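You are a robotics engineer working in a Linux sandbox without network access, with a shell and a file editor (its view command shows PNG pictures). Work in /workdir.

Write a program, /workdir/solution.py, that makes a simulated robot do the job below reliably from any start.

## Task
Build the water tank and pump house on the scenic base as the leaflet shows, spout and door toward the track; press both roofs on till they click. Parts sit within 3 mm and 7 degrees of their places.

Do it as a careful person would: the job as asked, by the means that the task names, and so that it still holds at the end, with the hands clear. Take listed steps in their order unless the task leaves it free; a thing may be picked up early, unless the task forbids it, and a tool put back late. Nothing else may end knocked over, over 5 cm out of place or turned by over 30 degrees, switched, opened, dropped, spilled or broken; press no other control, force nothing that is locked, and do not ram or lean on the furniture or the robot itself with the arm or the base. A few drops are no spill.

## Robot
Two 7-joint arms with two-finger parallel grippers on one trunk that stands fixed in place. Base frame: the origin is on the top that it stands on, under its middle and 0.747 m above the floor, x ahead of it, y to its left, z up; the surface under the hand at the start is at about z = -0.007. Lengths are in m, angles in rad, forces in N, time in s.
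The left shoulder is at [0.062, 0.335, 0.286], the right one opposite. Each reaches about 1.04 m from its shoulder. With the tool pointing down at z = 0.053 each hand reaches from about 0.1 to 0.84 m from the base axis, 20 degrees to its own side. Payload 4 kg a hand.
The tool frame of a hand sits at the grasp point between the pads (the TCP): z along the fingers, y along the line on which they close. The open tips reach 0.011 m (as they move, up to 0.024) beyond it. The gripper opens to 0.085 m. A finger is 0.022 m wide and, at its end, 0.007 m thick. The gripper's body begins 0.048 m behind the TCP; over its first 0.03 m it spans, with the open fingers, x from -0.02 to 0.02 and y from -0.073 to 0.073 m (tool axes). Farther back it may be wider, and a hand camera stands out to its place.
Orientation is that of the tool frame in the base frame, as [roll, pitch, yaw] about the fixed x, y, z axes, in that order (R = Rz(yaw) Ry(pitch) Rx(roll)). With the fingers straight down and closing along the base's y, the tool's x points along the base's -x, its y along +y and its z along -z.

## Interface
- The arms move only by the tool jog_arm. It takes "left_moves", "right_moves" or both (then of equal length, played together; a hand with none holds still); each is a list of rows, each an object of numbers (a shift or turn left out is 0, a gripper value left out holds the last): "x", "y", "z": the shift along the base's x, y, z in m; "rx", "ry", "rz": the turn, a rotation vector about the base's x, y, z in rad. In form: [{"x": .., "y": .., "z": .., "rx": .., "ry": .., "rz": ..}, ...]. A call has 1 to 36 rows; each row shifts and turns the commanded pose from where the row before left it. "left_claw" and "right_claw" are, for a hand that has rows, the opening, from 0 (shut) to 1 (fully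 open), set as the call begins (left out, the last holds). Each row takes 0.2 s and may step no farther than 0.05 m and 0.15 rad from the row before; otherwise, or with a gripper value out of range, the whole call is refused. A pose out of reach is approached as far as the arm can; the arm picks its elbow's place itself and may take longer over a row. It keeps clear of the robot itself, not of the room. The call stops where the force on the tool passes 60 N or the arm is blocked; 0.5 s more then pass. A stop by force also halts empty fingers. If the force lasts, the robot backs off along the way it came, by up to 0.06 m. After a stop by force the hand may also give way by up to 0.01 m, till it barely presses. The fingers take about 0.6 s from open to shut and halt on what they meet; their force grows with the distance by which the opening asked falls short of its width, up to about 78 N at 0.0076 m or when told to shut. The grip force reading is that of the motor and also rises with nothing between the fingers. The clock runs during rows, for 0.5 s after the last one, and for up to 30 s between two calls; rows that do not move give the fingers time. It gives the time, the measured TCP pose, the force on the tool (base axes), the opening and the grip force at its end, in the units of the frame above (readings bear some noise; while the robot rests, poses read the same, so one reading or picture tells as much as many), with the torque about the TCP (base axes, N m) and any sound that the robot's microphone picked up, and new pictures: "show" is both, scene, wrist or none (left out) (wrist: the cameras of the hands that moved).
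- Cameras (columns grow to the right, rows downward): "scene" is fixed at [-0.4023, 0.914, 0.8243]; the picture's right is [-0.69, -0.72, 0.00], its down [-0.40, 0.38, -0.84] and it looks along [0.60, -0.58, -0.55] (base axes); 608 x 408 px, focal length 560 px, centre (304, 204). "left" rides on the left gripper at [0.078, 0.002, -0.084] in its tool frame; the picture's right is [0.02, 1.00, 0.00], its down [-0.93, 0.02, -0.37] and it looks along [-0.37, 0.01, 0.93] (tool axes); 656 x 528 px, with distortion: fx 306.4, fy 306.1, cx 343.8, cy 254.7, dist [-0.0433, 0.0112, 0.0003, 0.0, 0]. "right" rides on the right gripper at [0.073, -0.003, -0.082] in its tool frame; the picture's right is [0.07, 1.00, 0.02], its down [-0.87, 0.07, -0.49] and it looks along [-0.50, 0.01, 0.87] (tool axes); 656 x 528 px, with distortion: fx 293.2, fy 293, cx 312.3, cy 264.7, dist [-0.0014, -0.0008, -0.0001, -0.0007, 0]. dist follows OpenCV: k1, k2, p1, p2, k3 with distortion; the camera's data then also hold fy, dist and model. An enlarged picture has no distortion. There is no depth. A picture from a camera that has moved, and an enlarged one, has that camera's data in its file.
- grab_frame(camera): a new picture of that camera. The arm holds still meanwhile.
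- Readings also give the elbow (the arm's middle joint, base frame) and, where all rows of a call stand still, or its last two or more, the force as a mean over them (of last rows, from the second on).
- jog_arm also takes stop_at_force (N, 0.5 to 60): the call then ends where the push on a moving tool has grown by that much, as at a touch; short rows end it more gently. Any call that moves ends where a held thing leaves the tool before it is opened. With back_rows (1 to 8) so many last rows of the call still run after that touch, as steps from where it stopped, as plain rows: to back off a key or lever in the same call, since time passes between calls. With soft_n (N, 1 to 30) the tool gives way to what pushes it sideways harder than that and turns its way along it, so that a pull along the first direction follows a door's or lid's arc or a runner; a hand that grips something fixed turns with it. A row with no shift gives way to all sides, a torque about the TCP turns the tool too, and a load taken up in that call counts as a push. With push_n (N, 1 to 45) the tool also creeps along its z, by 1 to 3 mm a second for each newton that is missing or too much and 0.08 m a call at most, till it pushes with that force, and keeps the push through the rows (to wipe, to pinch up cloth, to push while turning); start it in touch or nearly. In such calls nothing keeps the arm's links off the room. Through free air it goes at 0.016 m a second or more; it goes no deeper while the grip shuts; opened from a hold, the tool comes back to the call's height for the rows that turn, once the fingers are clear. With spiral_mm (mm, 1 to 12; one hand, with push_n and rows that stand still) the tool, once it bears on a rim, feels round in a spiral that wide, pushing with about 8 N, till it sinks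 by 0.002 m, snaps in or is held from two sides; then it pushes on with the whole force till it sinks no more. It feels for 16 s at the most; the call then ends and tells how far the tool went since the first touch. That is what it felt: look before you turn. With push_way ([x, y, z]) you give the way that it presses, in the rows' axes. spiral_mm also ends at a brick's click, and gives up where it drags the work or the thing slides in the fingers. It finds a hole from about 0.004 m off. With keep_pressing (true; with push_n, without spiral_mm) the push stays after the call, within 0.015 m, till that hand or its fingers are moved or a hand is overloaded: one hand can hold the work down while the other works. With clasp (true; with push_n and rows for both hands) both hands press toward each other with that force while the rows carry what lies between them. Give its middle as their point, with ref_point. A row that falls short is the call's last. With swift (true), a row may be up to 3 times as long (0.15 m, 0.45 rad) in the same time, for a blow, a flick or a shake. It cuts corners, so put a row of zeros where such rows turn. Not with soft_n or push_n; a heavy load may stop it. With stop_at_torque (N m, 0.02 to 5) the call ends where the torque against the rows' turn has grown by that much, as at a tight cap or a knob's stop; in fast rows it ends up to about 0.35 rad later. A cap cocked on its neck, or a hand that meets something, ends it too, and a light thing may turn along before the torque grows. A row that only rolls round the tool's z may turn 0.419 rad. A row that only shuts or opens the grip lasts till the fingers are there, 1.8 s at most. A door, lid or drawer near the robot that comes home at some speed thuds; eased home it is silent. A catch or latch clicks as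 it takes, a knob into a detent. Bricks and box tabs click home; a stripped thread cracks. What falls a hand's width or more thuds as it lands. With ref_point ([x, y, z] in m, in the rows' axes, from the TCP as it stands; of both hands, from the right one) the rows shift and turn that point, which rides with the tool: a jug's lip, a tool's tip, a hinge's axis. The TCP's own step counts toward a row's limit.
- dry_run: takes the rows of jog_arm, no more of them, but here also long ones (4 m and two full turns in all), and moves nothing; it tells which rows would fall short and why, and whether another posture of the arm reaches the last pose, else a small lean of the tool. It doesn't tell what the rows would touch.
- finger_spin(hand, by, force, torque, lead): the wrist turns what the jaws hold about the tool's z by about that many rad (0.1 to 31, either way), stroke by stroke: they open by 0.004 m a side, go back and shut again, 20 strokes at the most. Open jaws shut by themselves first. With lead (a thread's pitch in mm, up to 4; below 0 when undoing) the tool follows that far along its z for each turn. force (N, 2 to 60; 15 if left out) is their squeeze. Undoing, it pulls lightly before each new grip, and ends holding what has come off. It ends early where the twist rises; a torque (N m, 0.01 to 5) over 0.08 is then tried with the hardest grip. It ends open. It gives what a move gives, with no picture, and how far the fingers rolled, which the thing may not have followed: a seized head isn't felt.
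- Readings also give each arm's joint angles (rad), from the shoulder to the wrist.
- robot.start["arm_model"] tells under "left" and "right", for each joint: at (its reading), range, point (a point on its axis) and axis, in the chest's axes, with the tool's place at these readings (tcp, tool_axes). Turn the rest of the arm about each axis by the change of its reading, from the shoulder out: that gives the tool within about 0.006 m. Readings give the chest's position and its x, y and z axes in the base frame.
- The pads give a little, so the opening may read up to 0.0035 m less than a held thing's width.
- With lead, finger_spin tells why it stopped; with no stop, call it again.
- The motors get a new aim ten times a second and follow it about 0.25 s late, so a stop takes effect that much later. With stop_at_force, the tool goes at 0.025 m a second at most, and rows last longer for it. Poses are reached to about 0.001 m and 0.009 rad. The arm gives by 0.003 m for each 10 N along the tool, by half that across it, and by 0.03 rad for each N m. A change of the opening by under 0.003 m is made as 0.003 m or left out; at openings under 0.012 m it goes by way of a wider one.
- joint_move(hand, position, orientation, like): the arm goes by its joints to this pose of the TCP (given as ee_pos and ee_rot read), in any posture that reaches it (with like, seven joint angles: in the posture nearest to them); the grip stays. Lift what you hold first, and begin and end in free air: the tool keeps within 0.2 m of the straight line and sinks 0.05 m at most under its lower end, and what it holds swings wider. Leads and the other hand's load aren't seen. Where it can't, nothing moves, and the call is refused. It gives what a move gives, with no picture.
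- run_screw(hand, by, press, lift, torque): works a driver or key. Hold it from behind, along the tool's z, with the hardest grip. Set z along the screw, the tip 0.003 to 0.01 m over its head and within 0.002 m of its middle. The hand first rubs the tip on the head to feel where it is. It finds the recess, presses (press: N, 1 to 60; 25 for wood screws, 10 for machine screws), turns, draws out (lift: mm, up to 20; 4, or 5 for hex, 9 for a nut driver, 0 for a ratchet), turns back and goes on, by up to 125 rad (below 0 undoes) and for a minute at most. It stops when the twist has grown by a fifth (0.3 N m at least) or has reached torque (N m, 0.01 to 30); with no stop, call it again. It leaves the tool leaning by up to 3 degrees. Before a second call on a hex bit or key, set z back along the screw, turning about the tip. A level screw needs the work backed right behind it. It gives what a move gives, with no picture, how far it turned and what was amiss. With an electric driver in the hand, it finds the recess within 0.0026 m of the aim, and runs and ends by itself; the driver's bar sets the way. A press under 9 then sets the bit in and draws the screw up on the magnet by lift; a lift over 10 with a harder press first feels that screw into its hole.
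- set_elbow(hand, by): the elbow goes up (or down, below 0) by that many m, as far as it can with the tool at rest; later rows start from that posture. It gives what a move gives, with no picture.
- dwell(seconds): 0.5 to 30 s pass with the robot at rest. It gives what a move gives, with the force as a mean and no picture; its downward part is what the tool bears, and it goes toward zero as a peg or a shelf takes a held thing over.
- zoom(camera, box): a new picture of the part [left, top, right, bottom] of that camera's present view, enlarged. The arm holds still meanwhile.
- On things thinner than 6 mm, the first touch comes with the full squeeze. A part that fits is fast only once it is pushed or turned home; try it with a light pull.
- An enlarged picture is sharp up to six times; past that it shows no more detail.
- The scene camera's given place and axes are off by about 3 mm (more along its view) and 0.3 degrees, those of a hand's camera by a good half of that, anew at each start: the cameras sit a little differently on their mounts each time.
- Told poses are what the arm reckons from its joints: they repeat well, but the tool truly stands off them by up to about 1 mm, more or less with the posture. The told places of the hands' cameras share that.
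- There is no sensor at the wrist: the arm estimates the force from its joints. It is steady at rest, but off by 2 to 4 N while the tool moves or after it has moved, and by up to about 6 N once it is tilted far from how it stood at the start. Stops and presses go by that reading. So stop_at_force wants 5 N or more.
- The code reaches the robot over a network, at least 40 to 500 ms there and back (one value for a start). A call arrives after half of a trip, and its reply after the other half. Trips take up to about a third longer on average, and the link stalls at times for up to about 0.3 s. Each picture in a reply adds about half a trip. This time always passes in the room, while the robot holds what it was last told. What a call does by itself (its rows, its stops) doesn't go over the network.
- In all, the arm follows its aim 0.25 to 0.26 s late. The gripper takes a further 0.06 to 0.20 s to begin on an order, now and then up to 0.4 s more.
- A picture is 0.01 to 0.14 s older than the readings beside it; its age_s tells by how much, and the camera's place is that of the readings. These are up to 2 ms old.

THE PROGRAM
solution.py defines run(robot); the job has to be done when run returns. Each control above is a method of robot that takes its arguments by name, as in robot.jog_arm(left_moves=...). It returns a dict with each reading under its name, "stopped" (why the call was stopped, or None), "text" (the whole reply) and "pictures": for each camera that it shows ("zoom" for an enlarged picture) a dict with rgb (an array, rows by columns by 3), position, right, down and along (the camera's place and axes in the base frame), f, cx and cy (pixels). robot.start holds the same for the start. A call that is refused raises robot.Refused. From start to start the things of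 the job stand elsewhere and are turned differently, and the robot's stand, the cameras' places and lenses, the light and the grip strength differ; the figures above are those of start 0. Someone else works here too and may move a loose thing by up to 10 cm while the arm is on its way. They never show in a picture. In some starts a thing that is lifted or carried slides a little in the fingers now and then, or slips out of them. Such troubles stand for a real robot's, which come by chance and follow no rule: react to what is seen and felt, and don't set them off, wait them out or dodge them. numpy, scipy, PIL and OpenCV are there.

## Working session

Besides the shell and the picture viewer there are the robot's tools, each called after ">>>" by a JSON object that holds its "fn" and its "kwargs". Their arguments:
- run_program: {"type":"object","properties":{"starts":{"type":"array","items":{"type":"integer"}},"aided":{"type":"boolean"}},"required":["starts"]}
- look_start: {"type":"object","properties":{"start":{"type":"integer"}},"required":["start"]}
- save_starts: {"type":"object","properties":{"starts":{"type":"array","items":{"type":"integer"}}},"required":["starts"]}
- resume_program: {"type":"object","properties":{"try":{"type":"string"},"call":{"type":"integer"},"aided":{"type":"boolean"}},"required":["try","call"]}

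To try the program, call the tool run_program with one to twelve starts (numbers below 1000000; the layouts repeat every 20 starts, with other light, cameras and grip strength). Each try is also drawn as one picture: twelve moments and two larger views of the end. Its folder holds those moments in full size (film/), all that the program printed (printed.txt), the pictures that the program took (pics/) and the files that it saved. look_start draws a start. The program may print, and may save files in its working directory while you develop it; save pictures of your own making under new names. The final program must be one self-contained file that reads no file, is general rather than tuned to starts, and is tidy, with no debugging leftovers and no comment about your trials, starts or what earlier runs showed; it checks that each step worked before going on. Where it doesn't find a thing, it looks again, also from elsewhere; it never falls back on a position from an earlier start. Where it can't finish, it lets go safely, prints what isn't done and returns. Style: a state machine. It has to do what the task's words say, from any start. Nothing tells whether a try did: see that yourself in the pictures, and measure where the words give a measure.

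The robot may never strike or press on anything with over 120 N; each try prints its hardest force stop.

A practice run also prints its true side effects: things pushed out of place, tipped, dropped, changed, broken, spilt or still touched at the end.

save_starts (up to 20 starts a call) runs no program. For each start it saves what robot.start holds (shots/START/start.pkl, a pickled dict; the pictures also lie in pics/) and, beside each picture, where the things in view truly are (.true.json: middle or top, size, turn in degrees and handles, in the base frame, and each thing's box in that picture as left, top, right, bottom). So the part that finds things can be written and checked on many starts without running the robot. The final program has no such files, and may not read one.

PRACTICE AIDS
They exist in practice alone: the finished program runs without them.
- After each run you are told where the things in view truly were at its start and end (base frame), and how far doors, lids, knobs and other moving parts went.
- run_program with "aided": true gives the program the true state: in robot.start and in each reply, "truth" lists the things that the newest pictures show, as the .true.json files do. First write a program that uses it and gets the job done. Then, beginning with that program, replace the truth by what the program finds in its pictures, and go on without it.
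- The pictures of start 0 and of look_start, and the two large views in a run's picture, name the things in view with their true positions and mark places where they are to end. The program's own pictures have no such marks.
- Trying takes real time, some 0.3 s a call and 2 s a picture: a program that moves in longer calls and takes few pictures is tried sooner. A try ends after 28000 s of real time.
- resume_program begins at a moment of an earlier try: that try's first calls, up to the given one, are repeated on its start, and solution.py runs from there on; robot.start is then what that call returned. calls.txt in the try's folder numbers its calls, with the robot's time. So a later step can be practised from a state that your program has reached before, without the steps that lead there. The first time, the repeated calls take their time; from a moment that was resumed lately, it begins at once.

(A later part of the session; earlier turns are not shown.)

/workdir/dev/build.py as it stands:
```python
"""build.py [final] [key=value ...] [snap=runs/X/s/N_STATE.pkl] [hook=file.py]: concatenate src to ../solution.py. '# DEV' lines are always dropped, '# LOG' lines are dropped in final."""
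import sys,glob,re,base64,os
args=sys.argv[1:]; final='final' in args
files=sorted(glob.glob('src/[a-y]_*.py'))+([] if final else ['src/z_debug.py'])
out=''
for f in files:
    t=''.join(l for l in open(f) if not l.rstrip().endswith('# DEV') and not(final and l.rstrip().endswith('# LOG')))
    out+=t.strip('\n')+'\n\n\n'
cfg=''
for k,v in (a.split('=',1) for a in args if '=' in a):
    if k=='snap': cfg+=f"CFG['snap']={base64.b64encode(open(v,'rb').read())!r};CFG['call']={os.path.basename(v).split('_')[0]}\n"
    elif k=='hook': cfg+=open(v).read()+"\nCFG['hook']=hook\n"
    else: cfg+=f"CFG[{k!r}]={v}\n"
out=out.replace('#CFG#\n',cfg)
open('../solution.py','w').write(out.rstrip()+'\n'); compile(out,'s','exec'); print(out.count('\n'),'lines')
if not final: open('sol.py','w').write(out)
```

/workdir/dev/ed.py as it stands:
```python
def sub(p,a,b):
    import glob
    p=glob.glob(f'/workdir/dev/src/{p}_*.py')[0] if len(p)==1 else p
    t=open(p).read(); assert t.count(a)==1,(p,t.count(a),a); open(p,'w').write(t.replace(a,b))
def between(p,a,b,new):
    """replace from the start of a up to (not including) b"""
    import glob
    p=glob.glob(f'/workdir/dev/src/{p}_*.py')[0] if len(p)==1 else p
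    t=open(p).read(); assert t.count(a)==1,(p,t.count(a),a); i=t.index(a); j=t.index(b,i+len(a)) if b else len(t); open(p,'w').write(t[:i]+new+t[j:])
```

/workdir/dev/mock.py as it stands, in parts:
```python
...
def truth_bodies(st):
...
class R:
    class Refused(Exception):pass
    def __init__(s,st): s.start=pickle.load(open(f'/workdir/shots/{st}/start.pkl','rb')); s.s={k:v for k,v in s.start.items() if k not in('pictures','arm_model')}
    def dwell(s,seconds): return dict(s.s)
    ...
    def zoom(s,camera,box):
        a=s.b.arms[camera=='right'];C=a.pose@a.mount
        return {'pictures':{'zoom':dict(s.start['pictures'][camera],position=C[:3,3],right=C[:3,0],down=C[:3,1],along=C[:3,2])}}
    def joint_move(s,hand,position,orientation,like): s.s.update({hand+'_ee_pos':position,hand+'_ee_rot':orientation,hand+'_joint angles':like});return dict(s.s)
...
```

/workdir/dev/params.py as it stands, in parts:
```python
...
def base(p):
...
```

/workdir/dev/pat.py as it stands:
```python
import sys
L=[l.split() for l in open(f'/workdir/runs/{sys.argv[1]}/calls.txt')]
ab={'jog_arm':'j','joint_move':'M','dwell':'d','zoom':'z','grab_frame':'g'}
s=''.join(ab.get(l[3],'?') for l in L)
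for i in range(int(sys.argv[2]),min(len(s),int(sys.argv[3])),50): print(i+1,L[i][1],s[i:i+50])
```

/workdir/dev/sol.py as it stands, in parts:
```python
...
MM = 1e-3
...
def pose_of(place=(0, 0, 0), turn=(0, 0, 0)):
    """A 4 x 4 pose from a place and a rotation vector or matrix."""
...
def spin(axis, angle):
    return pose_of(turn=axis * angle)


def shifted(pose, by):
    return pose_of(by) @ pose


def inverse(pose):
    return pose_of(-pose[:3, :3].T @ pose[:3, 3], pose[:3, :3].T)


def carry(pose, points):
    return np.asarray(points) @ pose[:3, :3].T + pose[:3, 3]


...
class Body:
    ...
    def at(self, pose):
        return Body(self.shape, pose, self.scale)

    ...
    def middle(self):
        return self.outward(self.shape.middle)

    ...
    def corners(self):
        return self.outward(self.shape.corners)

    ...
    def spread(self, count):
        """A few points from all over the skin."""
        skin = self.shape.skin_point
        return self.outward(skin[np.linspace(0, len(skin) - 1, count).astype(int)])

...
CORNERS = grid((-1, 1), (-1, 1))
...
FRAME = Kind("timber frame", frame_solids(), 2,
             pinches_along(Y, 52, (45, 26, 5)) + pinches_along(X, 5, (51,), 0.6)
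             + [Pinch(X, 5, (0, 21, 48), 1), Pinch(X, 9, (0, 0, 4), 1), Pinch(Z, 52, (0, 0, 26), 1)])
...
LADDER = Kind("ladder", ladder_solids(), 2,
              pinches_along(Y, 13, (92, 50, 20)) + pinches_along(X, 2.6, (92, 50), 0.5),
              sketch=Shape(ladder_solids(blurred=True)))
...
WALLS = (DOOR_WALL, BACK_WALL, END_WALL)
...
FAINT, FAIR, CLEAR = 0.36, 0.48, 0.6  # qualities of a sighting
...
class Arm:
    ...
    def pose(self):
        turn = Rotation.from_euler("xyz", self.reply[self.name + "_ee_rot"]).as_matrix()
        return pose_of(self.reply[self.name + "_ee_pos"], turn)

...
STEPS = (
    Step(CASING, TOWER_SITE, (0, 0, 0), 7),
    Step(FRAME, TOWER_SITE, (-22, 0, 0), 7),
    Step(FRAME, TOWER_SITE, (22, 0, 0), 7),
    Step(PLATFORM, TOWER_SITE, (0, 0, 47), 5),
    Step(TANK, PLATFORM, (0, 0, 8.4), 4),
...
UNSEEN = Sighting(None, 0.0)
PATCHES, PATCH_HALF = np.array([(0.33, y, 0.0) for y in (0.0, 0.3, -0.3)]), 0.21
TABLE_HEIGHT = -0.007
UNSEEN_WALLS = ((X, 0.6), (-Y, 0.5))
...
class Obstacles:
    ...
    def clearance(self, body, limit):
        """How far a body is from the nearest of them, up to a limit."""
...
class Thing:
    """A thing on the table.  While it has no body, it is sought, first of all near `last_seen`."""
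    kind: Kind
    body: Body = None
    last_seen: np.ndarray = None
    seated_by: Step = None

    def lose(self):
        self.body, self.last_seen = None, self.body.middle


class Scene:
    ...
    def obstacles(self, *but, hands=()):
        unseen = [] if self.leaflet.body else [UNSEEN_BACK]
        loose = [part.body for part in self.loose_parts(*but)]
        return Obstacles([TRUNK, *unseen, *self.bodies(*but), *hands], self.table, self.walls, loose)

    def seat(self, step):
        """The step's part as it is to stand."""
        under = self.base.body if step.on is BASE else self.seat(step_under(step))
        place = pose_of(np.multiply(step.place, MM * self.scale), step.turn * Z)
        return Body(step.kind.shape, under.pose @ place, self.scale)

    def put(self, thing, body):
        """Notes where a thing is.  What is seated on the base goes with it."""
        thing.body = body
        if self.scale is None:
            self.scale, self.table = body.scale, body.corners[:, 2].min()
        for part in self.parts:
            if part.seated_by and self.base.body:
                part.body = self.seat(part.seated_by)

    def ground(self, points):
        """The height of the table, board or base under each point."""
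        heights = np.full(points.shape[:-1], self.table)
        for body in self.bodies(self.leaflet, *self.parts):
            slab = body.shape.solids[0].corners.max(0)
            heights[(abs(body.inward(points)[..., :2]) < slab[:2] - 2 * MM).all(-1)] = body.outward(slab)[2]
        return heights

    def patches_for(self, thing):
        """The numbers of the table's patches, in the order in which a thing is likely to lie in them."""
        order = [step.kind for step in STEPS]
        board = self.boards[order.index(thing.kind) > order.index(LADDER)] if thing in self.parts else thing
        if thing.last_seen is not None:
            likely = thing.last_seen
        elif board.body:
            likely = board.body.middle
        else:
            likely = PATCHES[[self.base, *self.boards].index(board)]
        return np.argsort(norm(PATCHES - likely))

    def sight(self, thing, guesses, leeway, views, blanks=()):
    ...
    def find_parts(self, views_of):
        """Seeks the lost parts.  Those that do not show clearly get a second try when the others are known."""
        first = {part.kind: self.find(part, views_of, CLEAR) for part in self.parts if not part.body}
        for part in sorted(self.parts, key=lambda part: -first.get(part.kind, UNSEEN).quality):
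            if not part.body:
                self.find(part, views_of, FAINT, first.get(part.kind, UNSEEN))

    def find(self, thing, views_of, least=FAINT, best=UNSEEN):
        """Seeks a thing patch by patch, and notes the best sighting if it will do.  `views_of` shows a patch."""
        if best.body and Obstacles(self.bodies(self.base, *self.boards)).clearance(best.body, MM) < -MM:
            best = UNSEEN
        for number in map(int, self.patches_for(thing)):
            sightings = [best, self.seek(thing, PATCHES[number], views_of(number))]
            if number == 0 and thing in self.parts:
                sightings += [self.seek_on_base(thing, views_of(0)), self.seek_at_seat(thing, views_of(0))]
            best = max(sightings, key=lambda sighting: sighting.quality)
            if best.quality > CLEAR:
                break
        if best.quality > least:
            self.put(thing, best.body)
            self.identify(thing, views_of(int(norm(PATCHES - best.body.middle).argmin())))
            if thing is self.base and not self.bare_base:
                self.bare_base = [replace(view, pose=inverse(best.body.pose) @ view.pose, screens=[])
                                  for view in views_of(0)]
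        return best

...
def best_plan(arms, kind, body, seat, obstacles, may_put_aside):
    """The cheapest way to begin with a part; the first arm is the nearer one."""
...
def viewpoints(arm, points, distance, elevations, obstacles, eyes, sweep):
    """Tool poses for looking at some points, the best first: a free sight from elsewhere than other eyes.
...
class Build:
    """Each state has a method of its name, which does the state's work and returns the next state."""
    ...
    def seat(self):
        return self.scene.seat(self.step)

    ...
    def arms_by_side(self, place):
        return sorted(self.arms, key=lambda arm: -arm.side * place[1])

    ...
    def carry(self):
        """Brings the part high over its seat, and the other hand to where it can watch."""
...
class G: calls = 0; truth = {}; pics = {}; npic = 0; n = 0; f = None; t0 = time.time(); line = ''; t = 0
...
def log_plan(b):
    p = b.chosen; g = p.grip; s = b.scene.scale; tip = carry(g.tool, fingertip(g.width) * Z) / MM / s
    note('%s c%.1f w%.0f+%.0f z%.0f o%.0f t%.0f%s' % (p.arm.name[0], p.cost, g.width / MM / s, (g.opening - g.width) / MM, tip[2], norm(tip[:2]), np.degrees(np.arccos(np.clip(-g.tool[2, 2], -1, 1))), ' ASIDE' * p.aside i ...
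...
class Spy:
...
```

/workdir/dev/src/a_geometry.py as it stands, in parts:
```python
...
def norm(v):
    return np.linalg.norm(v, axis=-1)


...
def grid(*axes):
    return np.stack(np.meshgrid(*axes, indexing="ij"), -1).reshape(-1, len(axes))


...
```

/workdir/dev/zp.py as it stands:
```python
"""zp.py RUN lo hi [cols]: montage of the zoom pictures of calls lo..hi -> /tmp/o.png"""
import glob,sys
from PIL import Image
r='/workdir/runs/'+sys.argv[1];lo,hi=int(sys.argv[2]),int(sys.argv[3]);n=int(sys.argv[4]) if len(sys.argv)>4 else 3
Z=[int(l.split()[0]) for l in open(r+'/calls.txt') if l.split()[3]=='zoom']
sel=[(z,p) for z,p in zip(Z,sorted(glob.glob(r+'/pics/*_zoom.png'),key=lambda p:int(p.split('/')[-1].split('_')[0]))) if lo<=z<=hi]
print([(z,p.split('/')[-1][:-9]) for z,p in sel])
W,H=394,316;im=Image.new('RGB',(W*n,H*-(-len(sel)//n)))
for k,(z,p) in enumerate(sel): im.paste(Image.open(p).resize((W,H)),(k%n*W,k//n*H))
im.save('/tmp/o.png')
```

```bash
cd /workdir/dev; cat > /tmp/e.py <<'E'
from ed import *
sub('f','''PATCHES, PATCH_HALF = np.array([(0.33, y, 0.0) for y in (0.0, 0.3, -0.3)]), 0.21
''','''INNER_PATCHES, OUTER_PATCHES = grid([0.33], (0.0, 0.3, -0.3), [0.0]), grid((0.26, 0.45), (0.4, -0.4), [0.0])
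PATCHES, PATCH_HALF = np.r_[INNER_PATCHES, OUTER_PATCHES], 0.21
''')
sub('f','''    seated_by: Step = None

''','''    seated_by: Step = None
    searches: int = 0

''')
sub('f','''        """The numbers of the table's patches, in the order in which a thing is likely to lie in them."""
''','''        """The numbers of the table's patches, the likeliest first; of the outer ones too if a thing stays lost."""
''')
sub('f','''        return np.argsort(norm(PATCHES - likely))
''','''        return np.argsort(norm((PATCHES if thing.searches > 2 else INNER_PATCHES) - likely)).tolist()
''')
sub('f','''        first = {part.kind: self.find(part, views_of, CLEAR) for part in self.parts if not part.body}
''','''        for part in self.parts:
            part.searches += not part.body
        first = {part.kind: self.find(part, views_of, CLEAR) for part in self.parts if not part.body}
''')
sub('f','''        for number in map(int, self.patches_for(thing)):
''','''        numbers = self.patches_for(thing)
        for number in numbers:
''')
sub('f','''views_of(int(norm(PATCHES - best.body.middle).argmin())))''','''views_of(numbers[norm(PATCHES[numbers] - best.body.middle).argmin()]))''')
E
./py /tmp/e.py; grep -n "def grid" -A4 src/a_geometry.py; python build.py; cat poses.py
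```

```text
74:def grid(*axes):
75-    return np.stack(np.meshgrid(*axes, indexing="ij"), -1).reshape(-1, len(axes))
76-
77-
78-class Solid:
2389 lines
"""poses.py k n: planner coverage for each kind x resting pose x place (mock)"""
from mock import *
import io,contextlib
K,N=int(sys.argv[1]),int(sys.argv[2]);rng=np.random.default_rng(int(sys.argv[3]) if len(sys.argv)>3 else 0);jobs=[]
def rests(k):
    h=Solid(k.shape.corners/MM);com=k.shape.skin_point.mean(0);out=[]
    for n in np.unique(np.round(h.normals,3),axis=0):
        R_=swing(unit(n),-Z);c=carry(R_,h.corners);f=c[c[:,2]<c[:,2].min()+.1*MM][:,:2]
        if len(f)<3: continue
        d=cv2.pointPolygonTest(cv2.convexHull(np.float32(f/MM)),tuple(map(float,carry(R_,com)[:2]/MM)),True)
        if d>1.0 and not any((carry(t,n)@o)>.9 for o in out for t in k.symmetries): out.append(unit(n))
    return out
for i in (0,1,3,4,5,6,7,9,11,12):
    for n in rests(STEPS[i].kind):
        for where in ('base','table'): jobs.append((i,n,where,int(rng.integers(20)),int(rng.integers(1e6))))
os.makedirs('/tmp/mock/m',exist_ok=True);os.makedirs('/tmp/mock/s',exist_ok=True);os.chdir('/tmp/mock')
for j,(i,n,where,st,seed) in list(enumerate(jobs))[K::N]:
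    g=np.random.default_rng(seed);tb=truth_bodies(st);r=R(st);b=r.b=Build(Spy(r));S=b.scene;k=STEPS[i].kind
    for t in S.things:
        e=next((e for e in tb if e[0] is t.kind),None)
        if e: tb.remove(e);S.put(t,e[1])
    B=S.base.body;S.walls=((B.pose[:3,1],B.pose[:3,1]@B.middle+.335),(B.pose[:3,0],B.pose[:3,0]@B.middle+.575))
    for s in STEPS[:i]: p=next(p for p in S.parts if p.kind is s.kind and not p.seated_by);p.seated_by=s;p.body=S.seat(s)
    p=next(p for p in S.parts if p.kind is k and not p.seated_by);seat=S.seat(STEPS[i])
    for _ in range(999):
        P=spin(Z,g.uniform(0,7))@swing(n,-Z);xy=seat.middle[:2]+g.normal(size=2)*.04 if where=='base' else g.uniform((.2,-.42),(.48,.42))
        body=Body(k.shape,P,S.scale);body=body.at(shifted(P,np.r_[xy-body.middle[:2],0]));h=S.ground(body.corners)
        body=body.at(shifted(body.pose,Z*(h.max()-body.corners[:,2].min())))
        if np.ptp(h)<.001 and (h.max()>S.table+.012)==(where=='base') and S.obstacles(p).clearance(body.at(shifted(body.pose,2*MM*Z)),MM)>=MM: break
    t=time.time();plan=best_plan(b.arms_by_side(body.middle),k,body,seat,S.obstacles(p),True);b.chosen=plan;G.line=''
    if plan: log_plan(b)
    print(j,k.name,n.round(1),where,st,np.round(body.middle[:2]*100),G.line or 'NONE','%.0fs'%(time.time()-t),flush=True)
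```

```bash
cd /workdir/dev; cat > shifted.py <<'E'
"""shifted.py k n [seed]: planner coverage for parts moved by 6-10 cm; viewpoints of outer patches (mock)"""
from mock import *
K,N=int(sys.argv[1]),int(sys.argv[2]);g=np.random.default_rng(K+(int(sys.argv[3]) if len(sys.argv)>3 else 0))
os.chdir('/tmp/mock')
def setup(st):
    tb=truth_bodies(st);r=R(st);b=r.b=Build(Spy(r));S=b.scene
    for t in S.things:
        e=next((e for e in tb if e[0] is t.kind),None)
        if e: tb.remove(e);S.put(t,e[1])
    B=S.base.body;S.walls=((B.pose[:3,1],B.pose[:3,1]@B.middle+.335),(B.pose[:3,0],B.pose[:3,0]@B.middle+.52))
    for a in b.arms: a.mount=inverse(a.pose)@pose_of(r.start['pictures'][a.name]['position'],np.array([r.start['pictures'][a.name][k] for k in('right','down','along')]).T)
    return b,S
for st in range(K,20,N):
    b,S=setup(st);out=[]
    square=np.c_[CORNERS,np.zeros(4)]*PATCH_HALF/2
    print(st,'views',[[len(viewpoints(a,m+square+.03*Z,.39,(1.05,),S.obstacles(),(),np.pi)) for a in b.arms_by_side(m)] for m in OUTER_PATCHES],flush=True)
    for s in STEPS:
        k=s.kind;p=next(p for p in S.parts if p.kind is k and not p.seated_by);seat=S.seat(s)
        if k not in(FRAME,LADDER) and k not in WALLS:
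          for rep in range(2):
            for _ in range(999):
                body=p.body.at(shifted(p.body.pose,carry(spin(Z,g.uniform(0,7)),X)*g.uniform(.07,.1)));h=S.ground(body.corners)
                body=body.at(shifted(body.pose,Z*(h.max()-body.corners[:,2].min())))
                if np.ptp(h)<.001 and h.max()<S.table+.012 and S.obstacles(p).clearance(body.at(shifted(body.pose,12*MM*Z)),10*MM)>=10*MM: break
            else: continue
            plan=best_plan(b.arms_by_side(body.middle),k,body,seat,S.obstacles(p),True);b.chosen=plan;G.line=''
            nv=len(viewpoints(b.arms_by_side(body.middle)[0],body.spread(40),.24,(.8,1.),S.obstacles(),(),np.pi))
            if plan: log_plan(b)
            if not plan or plan.cost>12 or nv<3: print('  ',k.name,np.round(body.middle[:2]*100),G.line or 'NONE','nv',nv,flush=True)
        p.seated_by=s;p.body=seat
E
(timeout 560 ./py shifted.py 0 2 > /tmp/s0.txt 2>&1 &) ; timeout 560 ./py shifted.py 1 2 > /tmp/s1.txt 2>&1; sleep 5; cat /tmp/s0.txt /tmp/s1.txt
```

```text
0 views [[20, 2], [10, 3], [18, 0], [12, 1]]
2 views [[20, 3], [8, 5], [15, 0], [9, 1]]
4 views [[19, 5], [11, 3], [17, 0], [9, 0]]
6 views [[20, 3], [9, 5], [24, 0], [10, 2]]
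8 views [[19, 5], [8, 4], [18, 2], [11, 0]]
10 views [[18, 3], [9, 2], [18, 0], [8, 0]]
12 views [[19, 4], [11, 3], [24, 0], [10, 0]]
14 views [[19, 5], [9, 2], [24, 1], [9, 0]]
16 views [[19, 5], [10, 4], [20, 1], [9, 1]]
18 views [[19, 5], [8, 3], [17, 0], [11, 0]]
1 views [[19, 4], [10, 3], [24, 1], [10, 1]]
3 views [[20, 4], [8, 3], [17, 1], [10, 0]]
5 views [[19, 5], [9, 3], [20, 1], [7, 0]]
7 views [[19, 3], [10, 4], [24, 2], [9, 0]]
9 views [[20, 4], [8, 2], [18, 0], [9, 0]]
11 views [[19, 5], [10, 4], [16, 2], [10, 0]]
13 views [[19, 4], [9, 3], [24, 0], [12, 1]]
15 views [[19, 5], [11, 3], [17, 0], [11, 0]]
   chimney [ 24. -52.]  | l c24.8 w13+12 z13 o5 t45 nv 10
17 views [[19, 5], [10, 3], [24, 1], [9, 1]]
19 views [[19, 3], [13, 3], [17, 0], [15, 0]]
```

```bash
cd /workdir/dev; timeout 280 ./py mock.py 3 14; python build.py final; cp ../solution.py final_v4.py; awk 'length>120' ../solution.py
```

```text
3 27s 16 OK []
14 50s 16 OK ['l c7.2 w4+12 z24 o0 t0', 'r c9.5 w4+12 z31 o6 t30']
2291 lines
```

>>> {"fn": "run_program", "kwargs": {"starts": [7014,7101,7102,7104,7105,7106,7110,7111]}}

```text
start 7014: the program ran to its end; ended at 1507 s after 701 calls; force stops 0; side effects: none; picture: runs/045_start7014/film.png
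truly, at the start (base frame, m): scenic base middle [0.37, 0.009, 0.017], turned -102.0 degrees; red pipe casing middle [0.279, 0.339, -0.001], turned -103.0 degrees; timber frame middle [0.38, 0.399, 0.02], turned 78.0 degrees; timber frame middle [0.37, 0.353, 0.02], turned 78.0 degrees; tank platform middle [0.49, 0.399, 0.0], turned 27.0 degrees; water tank middle [0.445, 0.214, 0.018], turned 62.0 degrees; white model ladder middle [0.347, 0.246, 0.043], turned -102.0 degrees; door wall middle [0.27, -0.231, 0.013], turned 126.0 degrees; two-window wall middle [0.223, -0.217, 0.013], turned 84.0 degrees; end wall middle [0.213, -0.269, 0.013], turned 116.0 degrees; end wall middle [0.193, -0.316, 0.013], turned 135.0 degrees; brick chimney middle [0.228, -0.162, 0.007], turned -93.0 degrees; round green roof middle [0.435, 0.313, 0.01], turned -151.0 degrees; grey gabled roof middle [0.367, -0.277, 0.003], turned 165.0 degrees; water stop leaflet middle [0.601, 0.029, 0.123], turned -104.0 degrees; water tank parts board middle [0.404, 0.309, -0.003], turned -102.0 degrees
truly, at the end (base frame, m): scenic base middle [0.37, 0.01, 0.017], turned -102.0 degrees; red pipe casing middle [0.395, 0.064, 0.033], turned -12.0 degrees; timber frame middle [0.391, 0.044, 0.033], turned -102.0 degrees; timber frame middle [0.399, 0.084, 0.033], turned 78.0 degrees; tank platform middle [0.395, 0.065, 0.059], turned -102.0 degrees; water tank middle [0.386, 0.067, 0.084], turned -102.0 degrees; white model ladder middle [0.388, 0.028, 0.056], turned 78.0 degrees; end wall middle [0.37, -0.083, 0.026], turned 168.0 degrees; brick chimney middle [0.374, -0.061, 0.069], turned -12.0 degrees; round green roof middle [0.394, 0.065, 0.115], turned 145.0 degrees; grey gabled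 roof middle [0.374, -0.061, 0.05], turned -102.0 degrees; water tank parts board middle [0.404, 0.309, -0.003], turned -102.0 degrees; pump house parts board middle [0.258, -0.268, 0.001], turned -110.0 degrees
take: the tank platform is no longer where it was
inspect: the tank platform is not where it seemed to be
The water tank and the pump house are built.

start 7101: the program ran to its end; ended at 1465 s after 615 calls; force stops 0; side effects: none; picture: runs/045_start7101/film.png
truly, at the start (base frame, m): scenic base middle [0.366, 0.014, 0.023], turned -92.0 degrees; red pipe casing middle [0.249, 0.455, 0.021], turned 0.0 degrees; timber frame middle [0.313, 0.386, 0.027], turned 84.0 degrees; timber frame middle [0.305, 0.331, 0.027], turned 77.0 degrees; tank platform middle [0.389, 0.39, 0.007], turned 7.0 degrees; water tank middle [0.382, 0.301, 0.025], turned 12.0 degrees; white model ladder middle [0.301, 0.241, 0.05], turned -92.0 degrees; door wall middle [0.294, -0.183, 0.019], turned 69.0 degrees; two-window wall middle [0.316, -0.216, 0.019], turned 73.0 degrees; end wall middle [0.308, -0.258, 0.019], turned 166.0 degrees; end wall middle [0.302, -0.317, 0.019], turned 67.0 degrees; round green roof middle [0.38, 0.216, 0.016], turned 151.0 degrees; grey gabled roof middle [0.396, -0.244, 0.014], turned 19.0 degrees; water stop leaflet middle [0.584, -0.031, 0.128], turned -96.0 degrees; water tank parts board middle [0.348, 0.315, 0.003], turned -92.0 degrees; pump house parts board middle [0.33, -0.245, 0.006], turned -101.0 degrees
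truly, at the end (base frame, m): scenic base middle [0.367, 0.014, 0.023], turned -92.0 degrees; red pipe casing middle [0.383, 0.074, 0.04], turned -2.0 degrees; timber frame middle [0.382, 0.053, 0.04], turned -92.0 degrees; timber frame middle [0.384, 0.096, 0.04], turned -92.0 degrees; tank platform middle [0.383, 0.074, 0.067], turned -92.0 degrees; water tank middle [0.375, 0.074, 0.092], turned -92.0 degrees; white model ladder middle [0.381, 0.037, 0.064], turned -92.0 degrees; door wall middle [0.365, -0.056, 0.032], turned 88.0 degrees; end wall middle [0.384, -0.033, 0.032], turned 178.0 degrees; end wall middle [0.382, -0.08, 0.032], turned -2.0 degrees; brick chimney middle [0.383, -0.057, 0.077], turned -93.0 degrees; round green roof middle [0.384, 0.073, 0.125], turned 118.0 degrees; grey gabled roof middle [0.383, -0.057, 0.058], turned 87.0 degrees; water tank parts board middle [0.348, 0.315, 0.003], turned -92.0 degrees; pump house parts board middle [0.33, -0.245, 0.006], turned -101.0 degrees; water stop leaflet middle [0.584, -0.031, 0.128], turned -96.0 degrees
The water tank and the pump house are built.

start 7102: the program ran to its end; ended at 1301 s after 611 calls; force stops 0; side effects: none; picture: runs/045_start7102/film.png
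truly, at the start (base frame, m): scenic base middle [0.36, 0.05, 0.028], turned -79.0 degrees; red pipe casing middle [0.166, 0.337, 0.026], turned 68.0 degrees; timber frame middle [0.214, 0.398, 0.032], turned 118.0 degrees; timber frame middle [0.221, 0.369, 0.032], turned 101.0 degrees; tank platform middle [0.306, 0.464, 0.012], turned 83.0 degrees; water tank middle [0.342, 0.35, 0.03], turned 180.0 degrees; white model ladder middle [0.244, 0.252, 0.057], turned -79.0 degrees; door wall middle [0.372, -0.154, 0.024], turned 40.0 degrees; two-window wall middle [0.334, -0.179, 0.024], turned -73.0 degrees; end wall middle [0.368, -0.262, 0.024], turned -59.0 degrees; end wall middle [0.363, -0.302, 0.024], turned -87.0 degrees; brick chimney middle [0.426, -0.304, 0.017], turned -25.0 degrees; round green roof middle [0.436, -0.163, 0.021], turned 5.0 degrees; grey gabled roof middle [0.335, 0.235, 0.019], turned -83.0 degrees; water stop leaflet middle [0.572, 0.139, 0.132], turned -80.0 degrees; water tank parts board middle [0.274, 0.339, 0.007], turned -79.0 degrees
truly, at the end (base frame, m): scenic base middle [0.36, 0.05, 0.028], turned -79.0 degrees; red pipe casing middle [0.362, 0.115, 0.046], turned -169.0 degrees; timber frame middle [0.366, 0.093, 0.046], turned 101.0 degrees; timber frame middle [0.357, 0.137, 0.046], turned 101.0 degrees; tank platform middle [0.361, 0.115, 0.074], turned 101.0 degrees; water tank middle [0.352, 0.113, 0.101], turned -78.0 degrees; white model ladder middle [0.369, 0.077, 0.071], turned -79.0 degrees; door wall middle [0.375, -0.022, 0.038], turned 101.0 degrees; end wall middle [0.389, 0.007, 0.038], turned 11.0 degrees; end wall middle [0.399, -0.042, 0.038], turned -169.0 degrees; brick chimney middle [0.394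, -0.018, 0.085], turned 11.0 degrees; round green roof middle [0.361, 0.115, 0.135], turned 39.0 degrees; grey gabled roof middle [0.394, -0.018, 0.065], turned 100.0 degrees; water tank parts board middle [0.273, 0.339, 0.007], turned -79.0 degrees; pump house parts board middle [0.388, -0.216, 0.011], turned -82.0 degrees; water stop leaflet middle [0.572, 0.139, 0.132], turned -80.0 degrees
The water tank and the pump house are built.

start 7104: the program ran to its end; ended at 1129 s after 604 calls; force stops 0; side effects: none; picture: runs/045_start7104/film.png
truly, at the start (base frame, m): scenic base middle [0.281, -0.053, 0.024], turned -93.0 degrees; red pipe casing middle [0.233, 0.234, 0.028], turned 162.0 degrees; timber frame middle [0.229, 0.317, 0.028], turned 74.0 degrees; timber frame middle [0.22, 0.289, 0.028], turned 87.0 degrees; tank platform middle [0.329, 0.325, 0.008], turned 91.0 degrees; water tank middle [0.324, 0.234, 0.026], turned 179.0 degrees; white model ladder middle [0.215, 0.17, 0.053], turned -93.0 degrees; door wall middle [0.216, -0.283, 0.02], turned -24.0 degrees; two-window wall middle [0.26, -0.287, 0.02], turned 126.0 degrees; end wall middle [0.223, -0.388, 0.02], turned 34.0 degrees; end wall middle [0.229, -0.417, 0.02], turned -146.0 degrees; brick chimney middle [0.261, -0.336, 0.013], turned 173.0 degrees; round green roof middle [0.325, 0.155, 0.017], turned -75.0 degrees; grey gabled roof middle [0.295, -0.406, 0.015], turned 32.0 degrees; water stop leaflet middle [0.506, 0.014, 0.128], turned -94.0 degrees; pump house parts board middle [0.27, -0.337, 0.006], turned -93.0 degrees
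truly, at the end (base frame, m): scenic base middle [0.281, -0.053, 0.024], turned -93.0 degrees; red pipe casing middle [0.298, 0.01, 0.042], turned 178.0 degrees; timber frame middle [0.297, -0.013, 0.043], turned -92.0 degrees; timber frame middle [0.299, 0.033, 0.042], turned 88.0 degrees; tank platform middle [0.298, 0.01, 0.07], turned 88.0 degrees; water tank middle [0.289, 0.011, 0.098], turned -92.0 degrees; white model ladder middle [0.297, -0.029, 0.067], turned -93.0 degrees; door wall middle [0.279, -0.127, 0.034], turned -93.0 degrees; end wall middle [0.3, -0.103, 0.034], turned 177.0 degrees; end wall middle [0.297, -0.153, 0.034], turned 177.0 degrees; brick chimney middle [0.298, -0.128, 0.081], turned 178.0 degrees; round green roof middle [0.298, 0.01, 0.132], turned -82.0 degrees; grey gabled roof middle [0.298, -0.128, 0.061], turned 87.0 degrees; pump house parts board middle [0.27, -0.337, 0.006], turned -93.0 degrees; water tank parts board middle [0.265, 0.248, 0.003], turned -93.0 degrees; water stop leaflet middle [0.506, 0.014, 0.128], turned -94.0 degrees
The water tank and the pump house are built.

start 7105: the program ran to its end; ended at 1274 s after 604 calls; force stops 0; side effects: none; picture: runs/045_start7105/film.png
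truly, at the start (base frame, m): scenic base middle [0.31, 0.02, 0.019], turned -96.0 degrees; red pipe casing middle [0.245, 0.298, 0.023], turned -73.0 degrees; timber frame middle [0.292, 0.397, 0.023], turned 97.0 degrees; timber frame middle [0.28, 0.364, 0.023], turned 85.0 degrees; tank platform middle [0.403, 0.402, 0.003], turned -150.0 degrees; water tank middle [0.345, 0.336, 0.021], turned -84.0 degrees; white model ladder middle [0.271, 0.246, 0.048], turned -95.0 degrees; door wall middle [0.207, -0.208, 0.015], turned 78.0 degrees; two-window wall middle [0.269, -0.226, 0.015], turned 83.0 degrees; end wall middle [0.216, -0.293, 0.015], turned 168.0 degrees; end wall middle [0.206, -0.341, 0.015], turned 48.0 degrees; brick chimney middle [0.244, -0.169, 0.008], turned 13.0 degrees; round green roof middle [0.367, 0.252, 0.012], turned 170.0 degrees; grey gabled roof middle [0.342, -0.276, 0.01], turned 95.0 degrees; water stop leaflet middle [0.512, -0.061, 0.123], turned -96.0 degrees; water tank parts board middle [0.323, 0.322, -0.002], turned -95.0 degrees
truly, at the end (base frame, m): scenic base middle [0.31, 0.02, 0.019], turned -96.0 degrees; red pipe casing middle [0.331, 0.081, 0.037], turned -6.0 degrees; timber frame middle [0.329, 0.059, 0.037], turned -96.0 degrees; timber frame middle [0.333, 0.104, 0.037], turned -96.0 degrees; tank platform middle [0.331, 0.081, 0.065], turned 84.0 degrees; water tank middle [0.322, 0.081, 0.091], turned -96.0 degrees; white model ladder middle [0.327, 0.043, 0.062], turned -96.0 degrees; two-window wall middle [0.341, -0.057, 0.029], turned -96.0 degrees; end wall middle [0.326, -0.03, 0.029], turned 174.0 degrees; end wall middle [0.32, -0.08, 0.029], turned 174.0 degrees; brick chimney middle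 [0.323, -0.055, 0.075], turned -6.0 degrees; round green roof middle [0.331, 0.081, 0.125], turned 132.0 degrees; grey gabled roof middle [0.323, -0.055, 0.056], turned 84.0 degrees; water tank parts board middle [0.323, 0.322, -0.002], turned -95.0 degrees; pump house parts board middle [0.259, -0.269, 0.002], turned -102.0 degrees; water stop leaflet middle [0.512, -0.061, 0.123], turned -96.0 degrees
The water tank and the pump house are built.

start 7106: the program ran to its end; ended at 1299 s after 602 calls; force stops 0; side effects: none; picture: runs/045_start7106/film.png
truly, at the start (base frame, m): scenic base middle [0.385, 0.024, 0.023], turned -94.0 degrees; red pipe casing middle [0.356, 0.321, 0.026], turned 124.0 degrees; timber frame middle [0.329, 0.441, 0.027], turned 88.0 degrees; timber frame middle [0.333, 0.368, 0.027], turned 86.0 degrees; tank platform middle [0.431, 0.408, 0.007], turned 4.0 degrees; water tank middle [0.418, 0.295, 0.025], turned 76.0 degrees; white model ladder middle [0.325, 0.25, 0.051], turned -94.0 degrees; door wall middle [0.316, -0.195, 0.018], turned 72.0 degrees; two-window wall middle [0.372, -0.206, 0.018], turned 61.0 degrees; end wall middle [0.301, -0.293, 0.018], turned -125.0 degrees; end wall middle [0.305, -0.332, 0.018], turned 50.0 degrees; brick chimney middle [0.378, -0.283, 0.012], turned 176.0 degrees; round green roof middle [0.442, -0.257, 0.016], turned 21.0 degrees; grey gabled roof middle [0.438, 0.221, 0.013], turned 69.0 degrees; water stop leaflet middle [0.614, 0.004, 0.127], turned -94.0 degrees; pump house parts board middle [0.361, -0.261, 0.005], turned -108.0 degrees
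truly, at the end (base frame, m): scenic base middle [0.385, 0.024, 0.023], turned -94.0 degrees; red pipe casing middle [0.404, 0.087, 0.041], turned 176.0 degrees; timber frame middle [0.402, 0.064, 0.041], turned -94.0 degrees; timber frame middle [0.406, 0.109, 0.041], turned -94.0 degrees; tank platform middle [0.404, 0.086, 0.069], turned -94.0 degrees; water tank middle [0.395, 0.087, 0.095], turned -93.0 degrees; white model ladder middle [0.401, 0.048, 0.065], turned -94.0 degrees; door wall middle [0.382, -0.049, 0.033], turned 86.0 degrees; two-window wall middle [0.42, -0.051, 0.033], turned 86.0 degrees; end wall middle [0.403, -0.025, 0.033], turned 176.0 degrees; end wall middle [0.398, -0.075, 0.033], turned -5.0 degrees; brick chimney middle [0.4, -0.05, 0.079], turned 176.0 degrees; round green roof middle [0.404, 0.086, 0.129], turned 53.0 degrees; grey gabled roof middle [0.4, -0.05, 0.059], turned -94.0 degrees; water tank parts board middle [0.376, 0.326, 0.002], turned -94.0 degrees; pump house parts board middle [0.36, -0.261, 0.005], turned -108.0 degrees
The water tank and the pump house are built.

start 7110: the program ran to its end; ended at 1455 s after 664 calls; force stops 0; side effects: none; picture: runs/045_start7110/film.png
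truly, at the start (base frame, m): scenic base middle [0.323, 0.01, 0.023], turned -90.0 degrees; red pipe casing middle [0.197, 0.44, 0.021], turned 53.0 degrees; timber frame middle [0.253, 0.391, 0.027], turned 90.0 degrees; timber frame middle [0.258, 0.359, 0.027], turned 90.0 degrees; tank platform middle [0.342, 0.429, 0.007], turned 52.0 degrees; water tank middle [0.352, 0.223, 0.025], turned 37.0 degrees; white model ladder middle [0.252, 0.238, 0.049], turned -90.0 degrees; door wall middle [0.218, -0.221, 0.019], turned -179.0 degrees; two-window wall middle [0.255, -0.206, 0.019], turned 82.0 degrees; end wall middle [0.229, -0.295, 0.019], turned 177.0 degrees; end wall middle [0.237, -0.325, 0.019], turned 72.0 degrees; brick chimney middle [0.267, -0.32, 0.013], turned -36.0 degrees; round green roof middle [0.329, -0.202, 0.017], turned 56.0 degrees; grey gabled roof middle [0.314, 0.328, 0.015], turned 20.0 degrees; water stop leaflet middle [0.532, 0.057, 0.13], turned -89.0 degrees; water tank parts board middle [0.294, 0.31, 0.004], turned -90.0 degrees
truly, at the end (base frame, m): scenic base middle [0.324, 0.01, 0.023], turned -90.0 degrees; red pipe casing middle [0.337, 0.067, 0.039], turned 0.0 degrees; timber frame middle [0.337, 0.047, 0.04], turned -90.0 degrees; timber frame middle [0.337, 0.087, 0.04], turned 90.0 degrees; tank platform middle [0.336, 0.067, 0.065], turned -90.0 degrees; water tank middle [0.328, 0.068, 0.089], turned -90.0 degrees; white model ladder middle [0.337, 0.032, 0.062], turned -89.0 degrees; door wall middle [0.325, -0.057, 0.032], turned 90.0 degrees; two-window wall middle [0.359, -0.056, 0.032], turned 90.0 degrees; end wall middle [0.342, -0.034, 0.032], turned 180.0 degrees; end wall middle [0.225, -0.312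, 0.005], turned 44.0 degrees; brick chimney middle [0.444, -0.256, 0.008], turned -25.0 degrees; round green roof middle [0.336, 0.068, 0.119], turned 84.0 degrees; grey gabled roof middle [0.315, 0.328, 0.015], turned 20.0 degrees; water tank parts board middle [0.294, 0.31, 0.004], turned -90.0 degrees; pump house parts board middle [0.264, -0.26, 0.007], turned -94.0 degrees
shove: there is no room to grip the end wall
shove: there is no room to grip the end wall
shove: there is no room to grip the end wall
shove: there is no room to grip the end wall
shove: there is no room to grip the end wall
shove: there is no room to grip the end wall
shove: there is no room to grip the end wall
Not done: end wall, gabled roof, chimney

start 7111: the program ran to its end; ended at 1165 s after 605 calls; force stops 0; side effects: none; picture: runs/045_start7111/film.png
truly, at the start (base frame, m): scenic base middle [0.315, -0.033, 0.027], turned -85.0 degrees; red pipe casing middle [0.212, 0.271, 0.031], turned -87.0 degrees; timber frame middle [0.181, 0.368, 0.031], turned 104.0 degrees; timber frame middle [0.206, 0.299, 0.031], turned -85.0 degrees; tank platform middle [0.33, 0.358, 0.01], turned -44.0 degrees; water tank middle [0.324, 0.17, 0.029], turned -68.0 degrees; white model ladder middle [0.218, 0.176, 0.056], turned -85.0 degrees; door wall middle [0.239, -0.307, 0.022], turned 165.0 degrees; two-window wall middle [0.206, -0.314, 0.022], turned 136.0 degrees; end wall middle [0.243, -0.389, 0.022], turned 98.0 degrees; end wall middle [0.281, -0.44, 0.022], turned -40.0 degrees; brick chimney middle [0.347, -0.404, 0.015], turned -17.0 degrees; round green roof middle [0.306, 0.278, 0.019], turned 37.0 degrees; grey gabled roof middle [0.329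, -0.296, 0.017], turned -109.0 degrees; water stop leaflet middle [0.521, -0.073, 0.13], turned -84.0 degrees; water tank parts board middle [0.258, 0.263, 0.005], turned -85.0 degrees
truly, at the end (base frame, m): scenic base middle [0.315, -0.033, 0.027], turned -85.0 degrees; red pipe casing middle [0.324, 0.034, 0.045], turned -174.0 degrees; timber frame middle [0.326, 0.01, 0.046], turned 95.0 degrees; timber frame middle [0.321, 0.057, 0.046], turned -85.0 degrees; tank platform middle [0.323, 0.034, 0.074], turned -84.0 degrees; water tank middle [0.313, 0.033, 0.102], turned -84.0 degrees; white model ladder middle [0.328, -0.007, 0.071], turned -84.0 degrees; door wall middle [0.324, -0.109, 0.037], turned 95.0 degrees; end wall middle [0.341, -0.081, 0.037], turned -175.0 degrees; end wall middle [0.346, -0.133, 0.037], turned 5.0 degrees; brick chimney middle [0.344, -0.107, 0.085], turned 5.0 degrees; round green roof middle [0.323, 0.034, 0.137], turned 14.0 degrees; grey gabled roof middle [0.343, -0.107, 0.065], turned -85.0 degrees; pump house parts board middle [0.279, -0.353, 0.009], turned -80.0 degrees; water tank parts board middle [0.258, 0.263, 0.005], turned -85.0 degrees; water stop leaflet middle [0.521, -0.073, 0.13], turned -84.0 degrees
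The water tank and the pump house are built.
```

```bash
cd /workdir/dev; python pat.py 045_start7110 400 670; python zp.py 045_start7110 470 545 4
```

```text
401 803.8 zMdzzMMdzjjjjdjMjMjddzzjdzzjjjjjjdzzMMdzMdzzMdzzzz
451 930.1 MdzzzzMdzzzzMdzjjjjdjMjMddzzjdzzjdzzjjjjjdzzMjjMdz
501 1028.9 MdzzMdzjjjjdjMjjjjMdzMdzzdjMdzMdzzdjMdzMdzzdjMMdzz
551 1171.7 zzMdzzzzMdzzzzMMdzzzzMdzzzzMdzzzzMdzzzzMdzzzzMdzzz
601 1236.9 zMdzMdzzdjMdzMdzzjMjjjjMdzMdzzdjMdzMdzzjMjjjjMdzMd
651 1398.5 zzdjMdzMdzzdjM
[(477, '521'), (478, '522'), (481, '525'), (482, '526'), (485, '529'), (486, '530'), (493, '537'), (494, '538'), (500, '545'), (503, '548'), (504, '549'), (507, '552'), (521, '567'), (524, '570'), (525, '571'), (530, '576'), (533, '579'), (534, '580'), (539, '586'), (542, '589'), (543, '590')]
```

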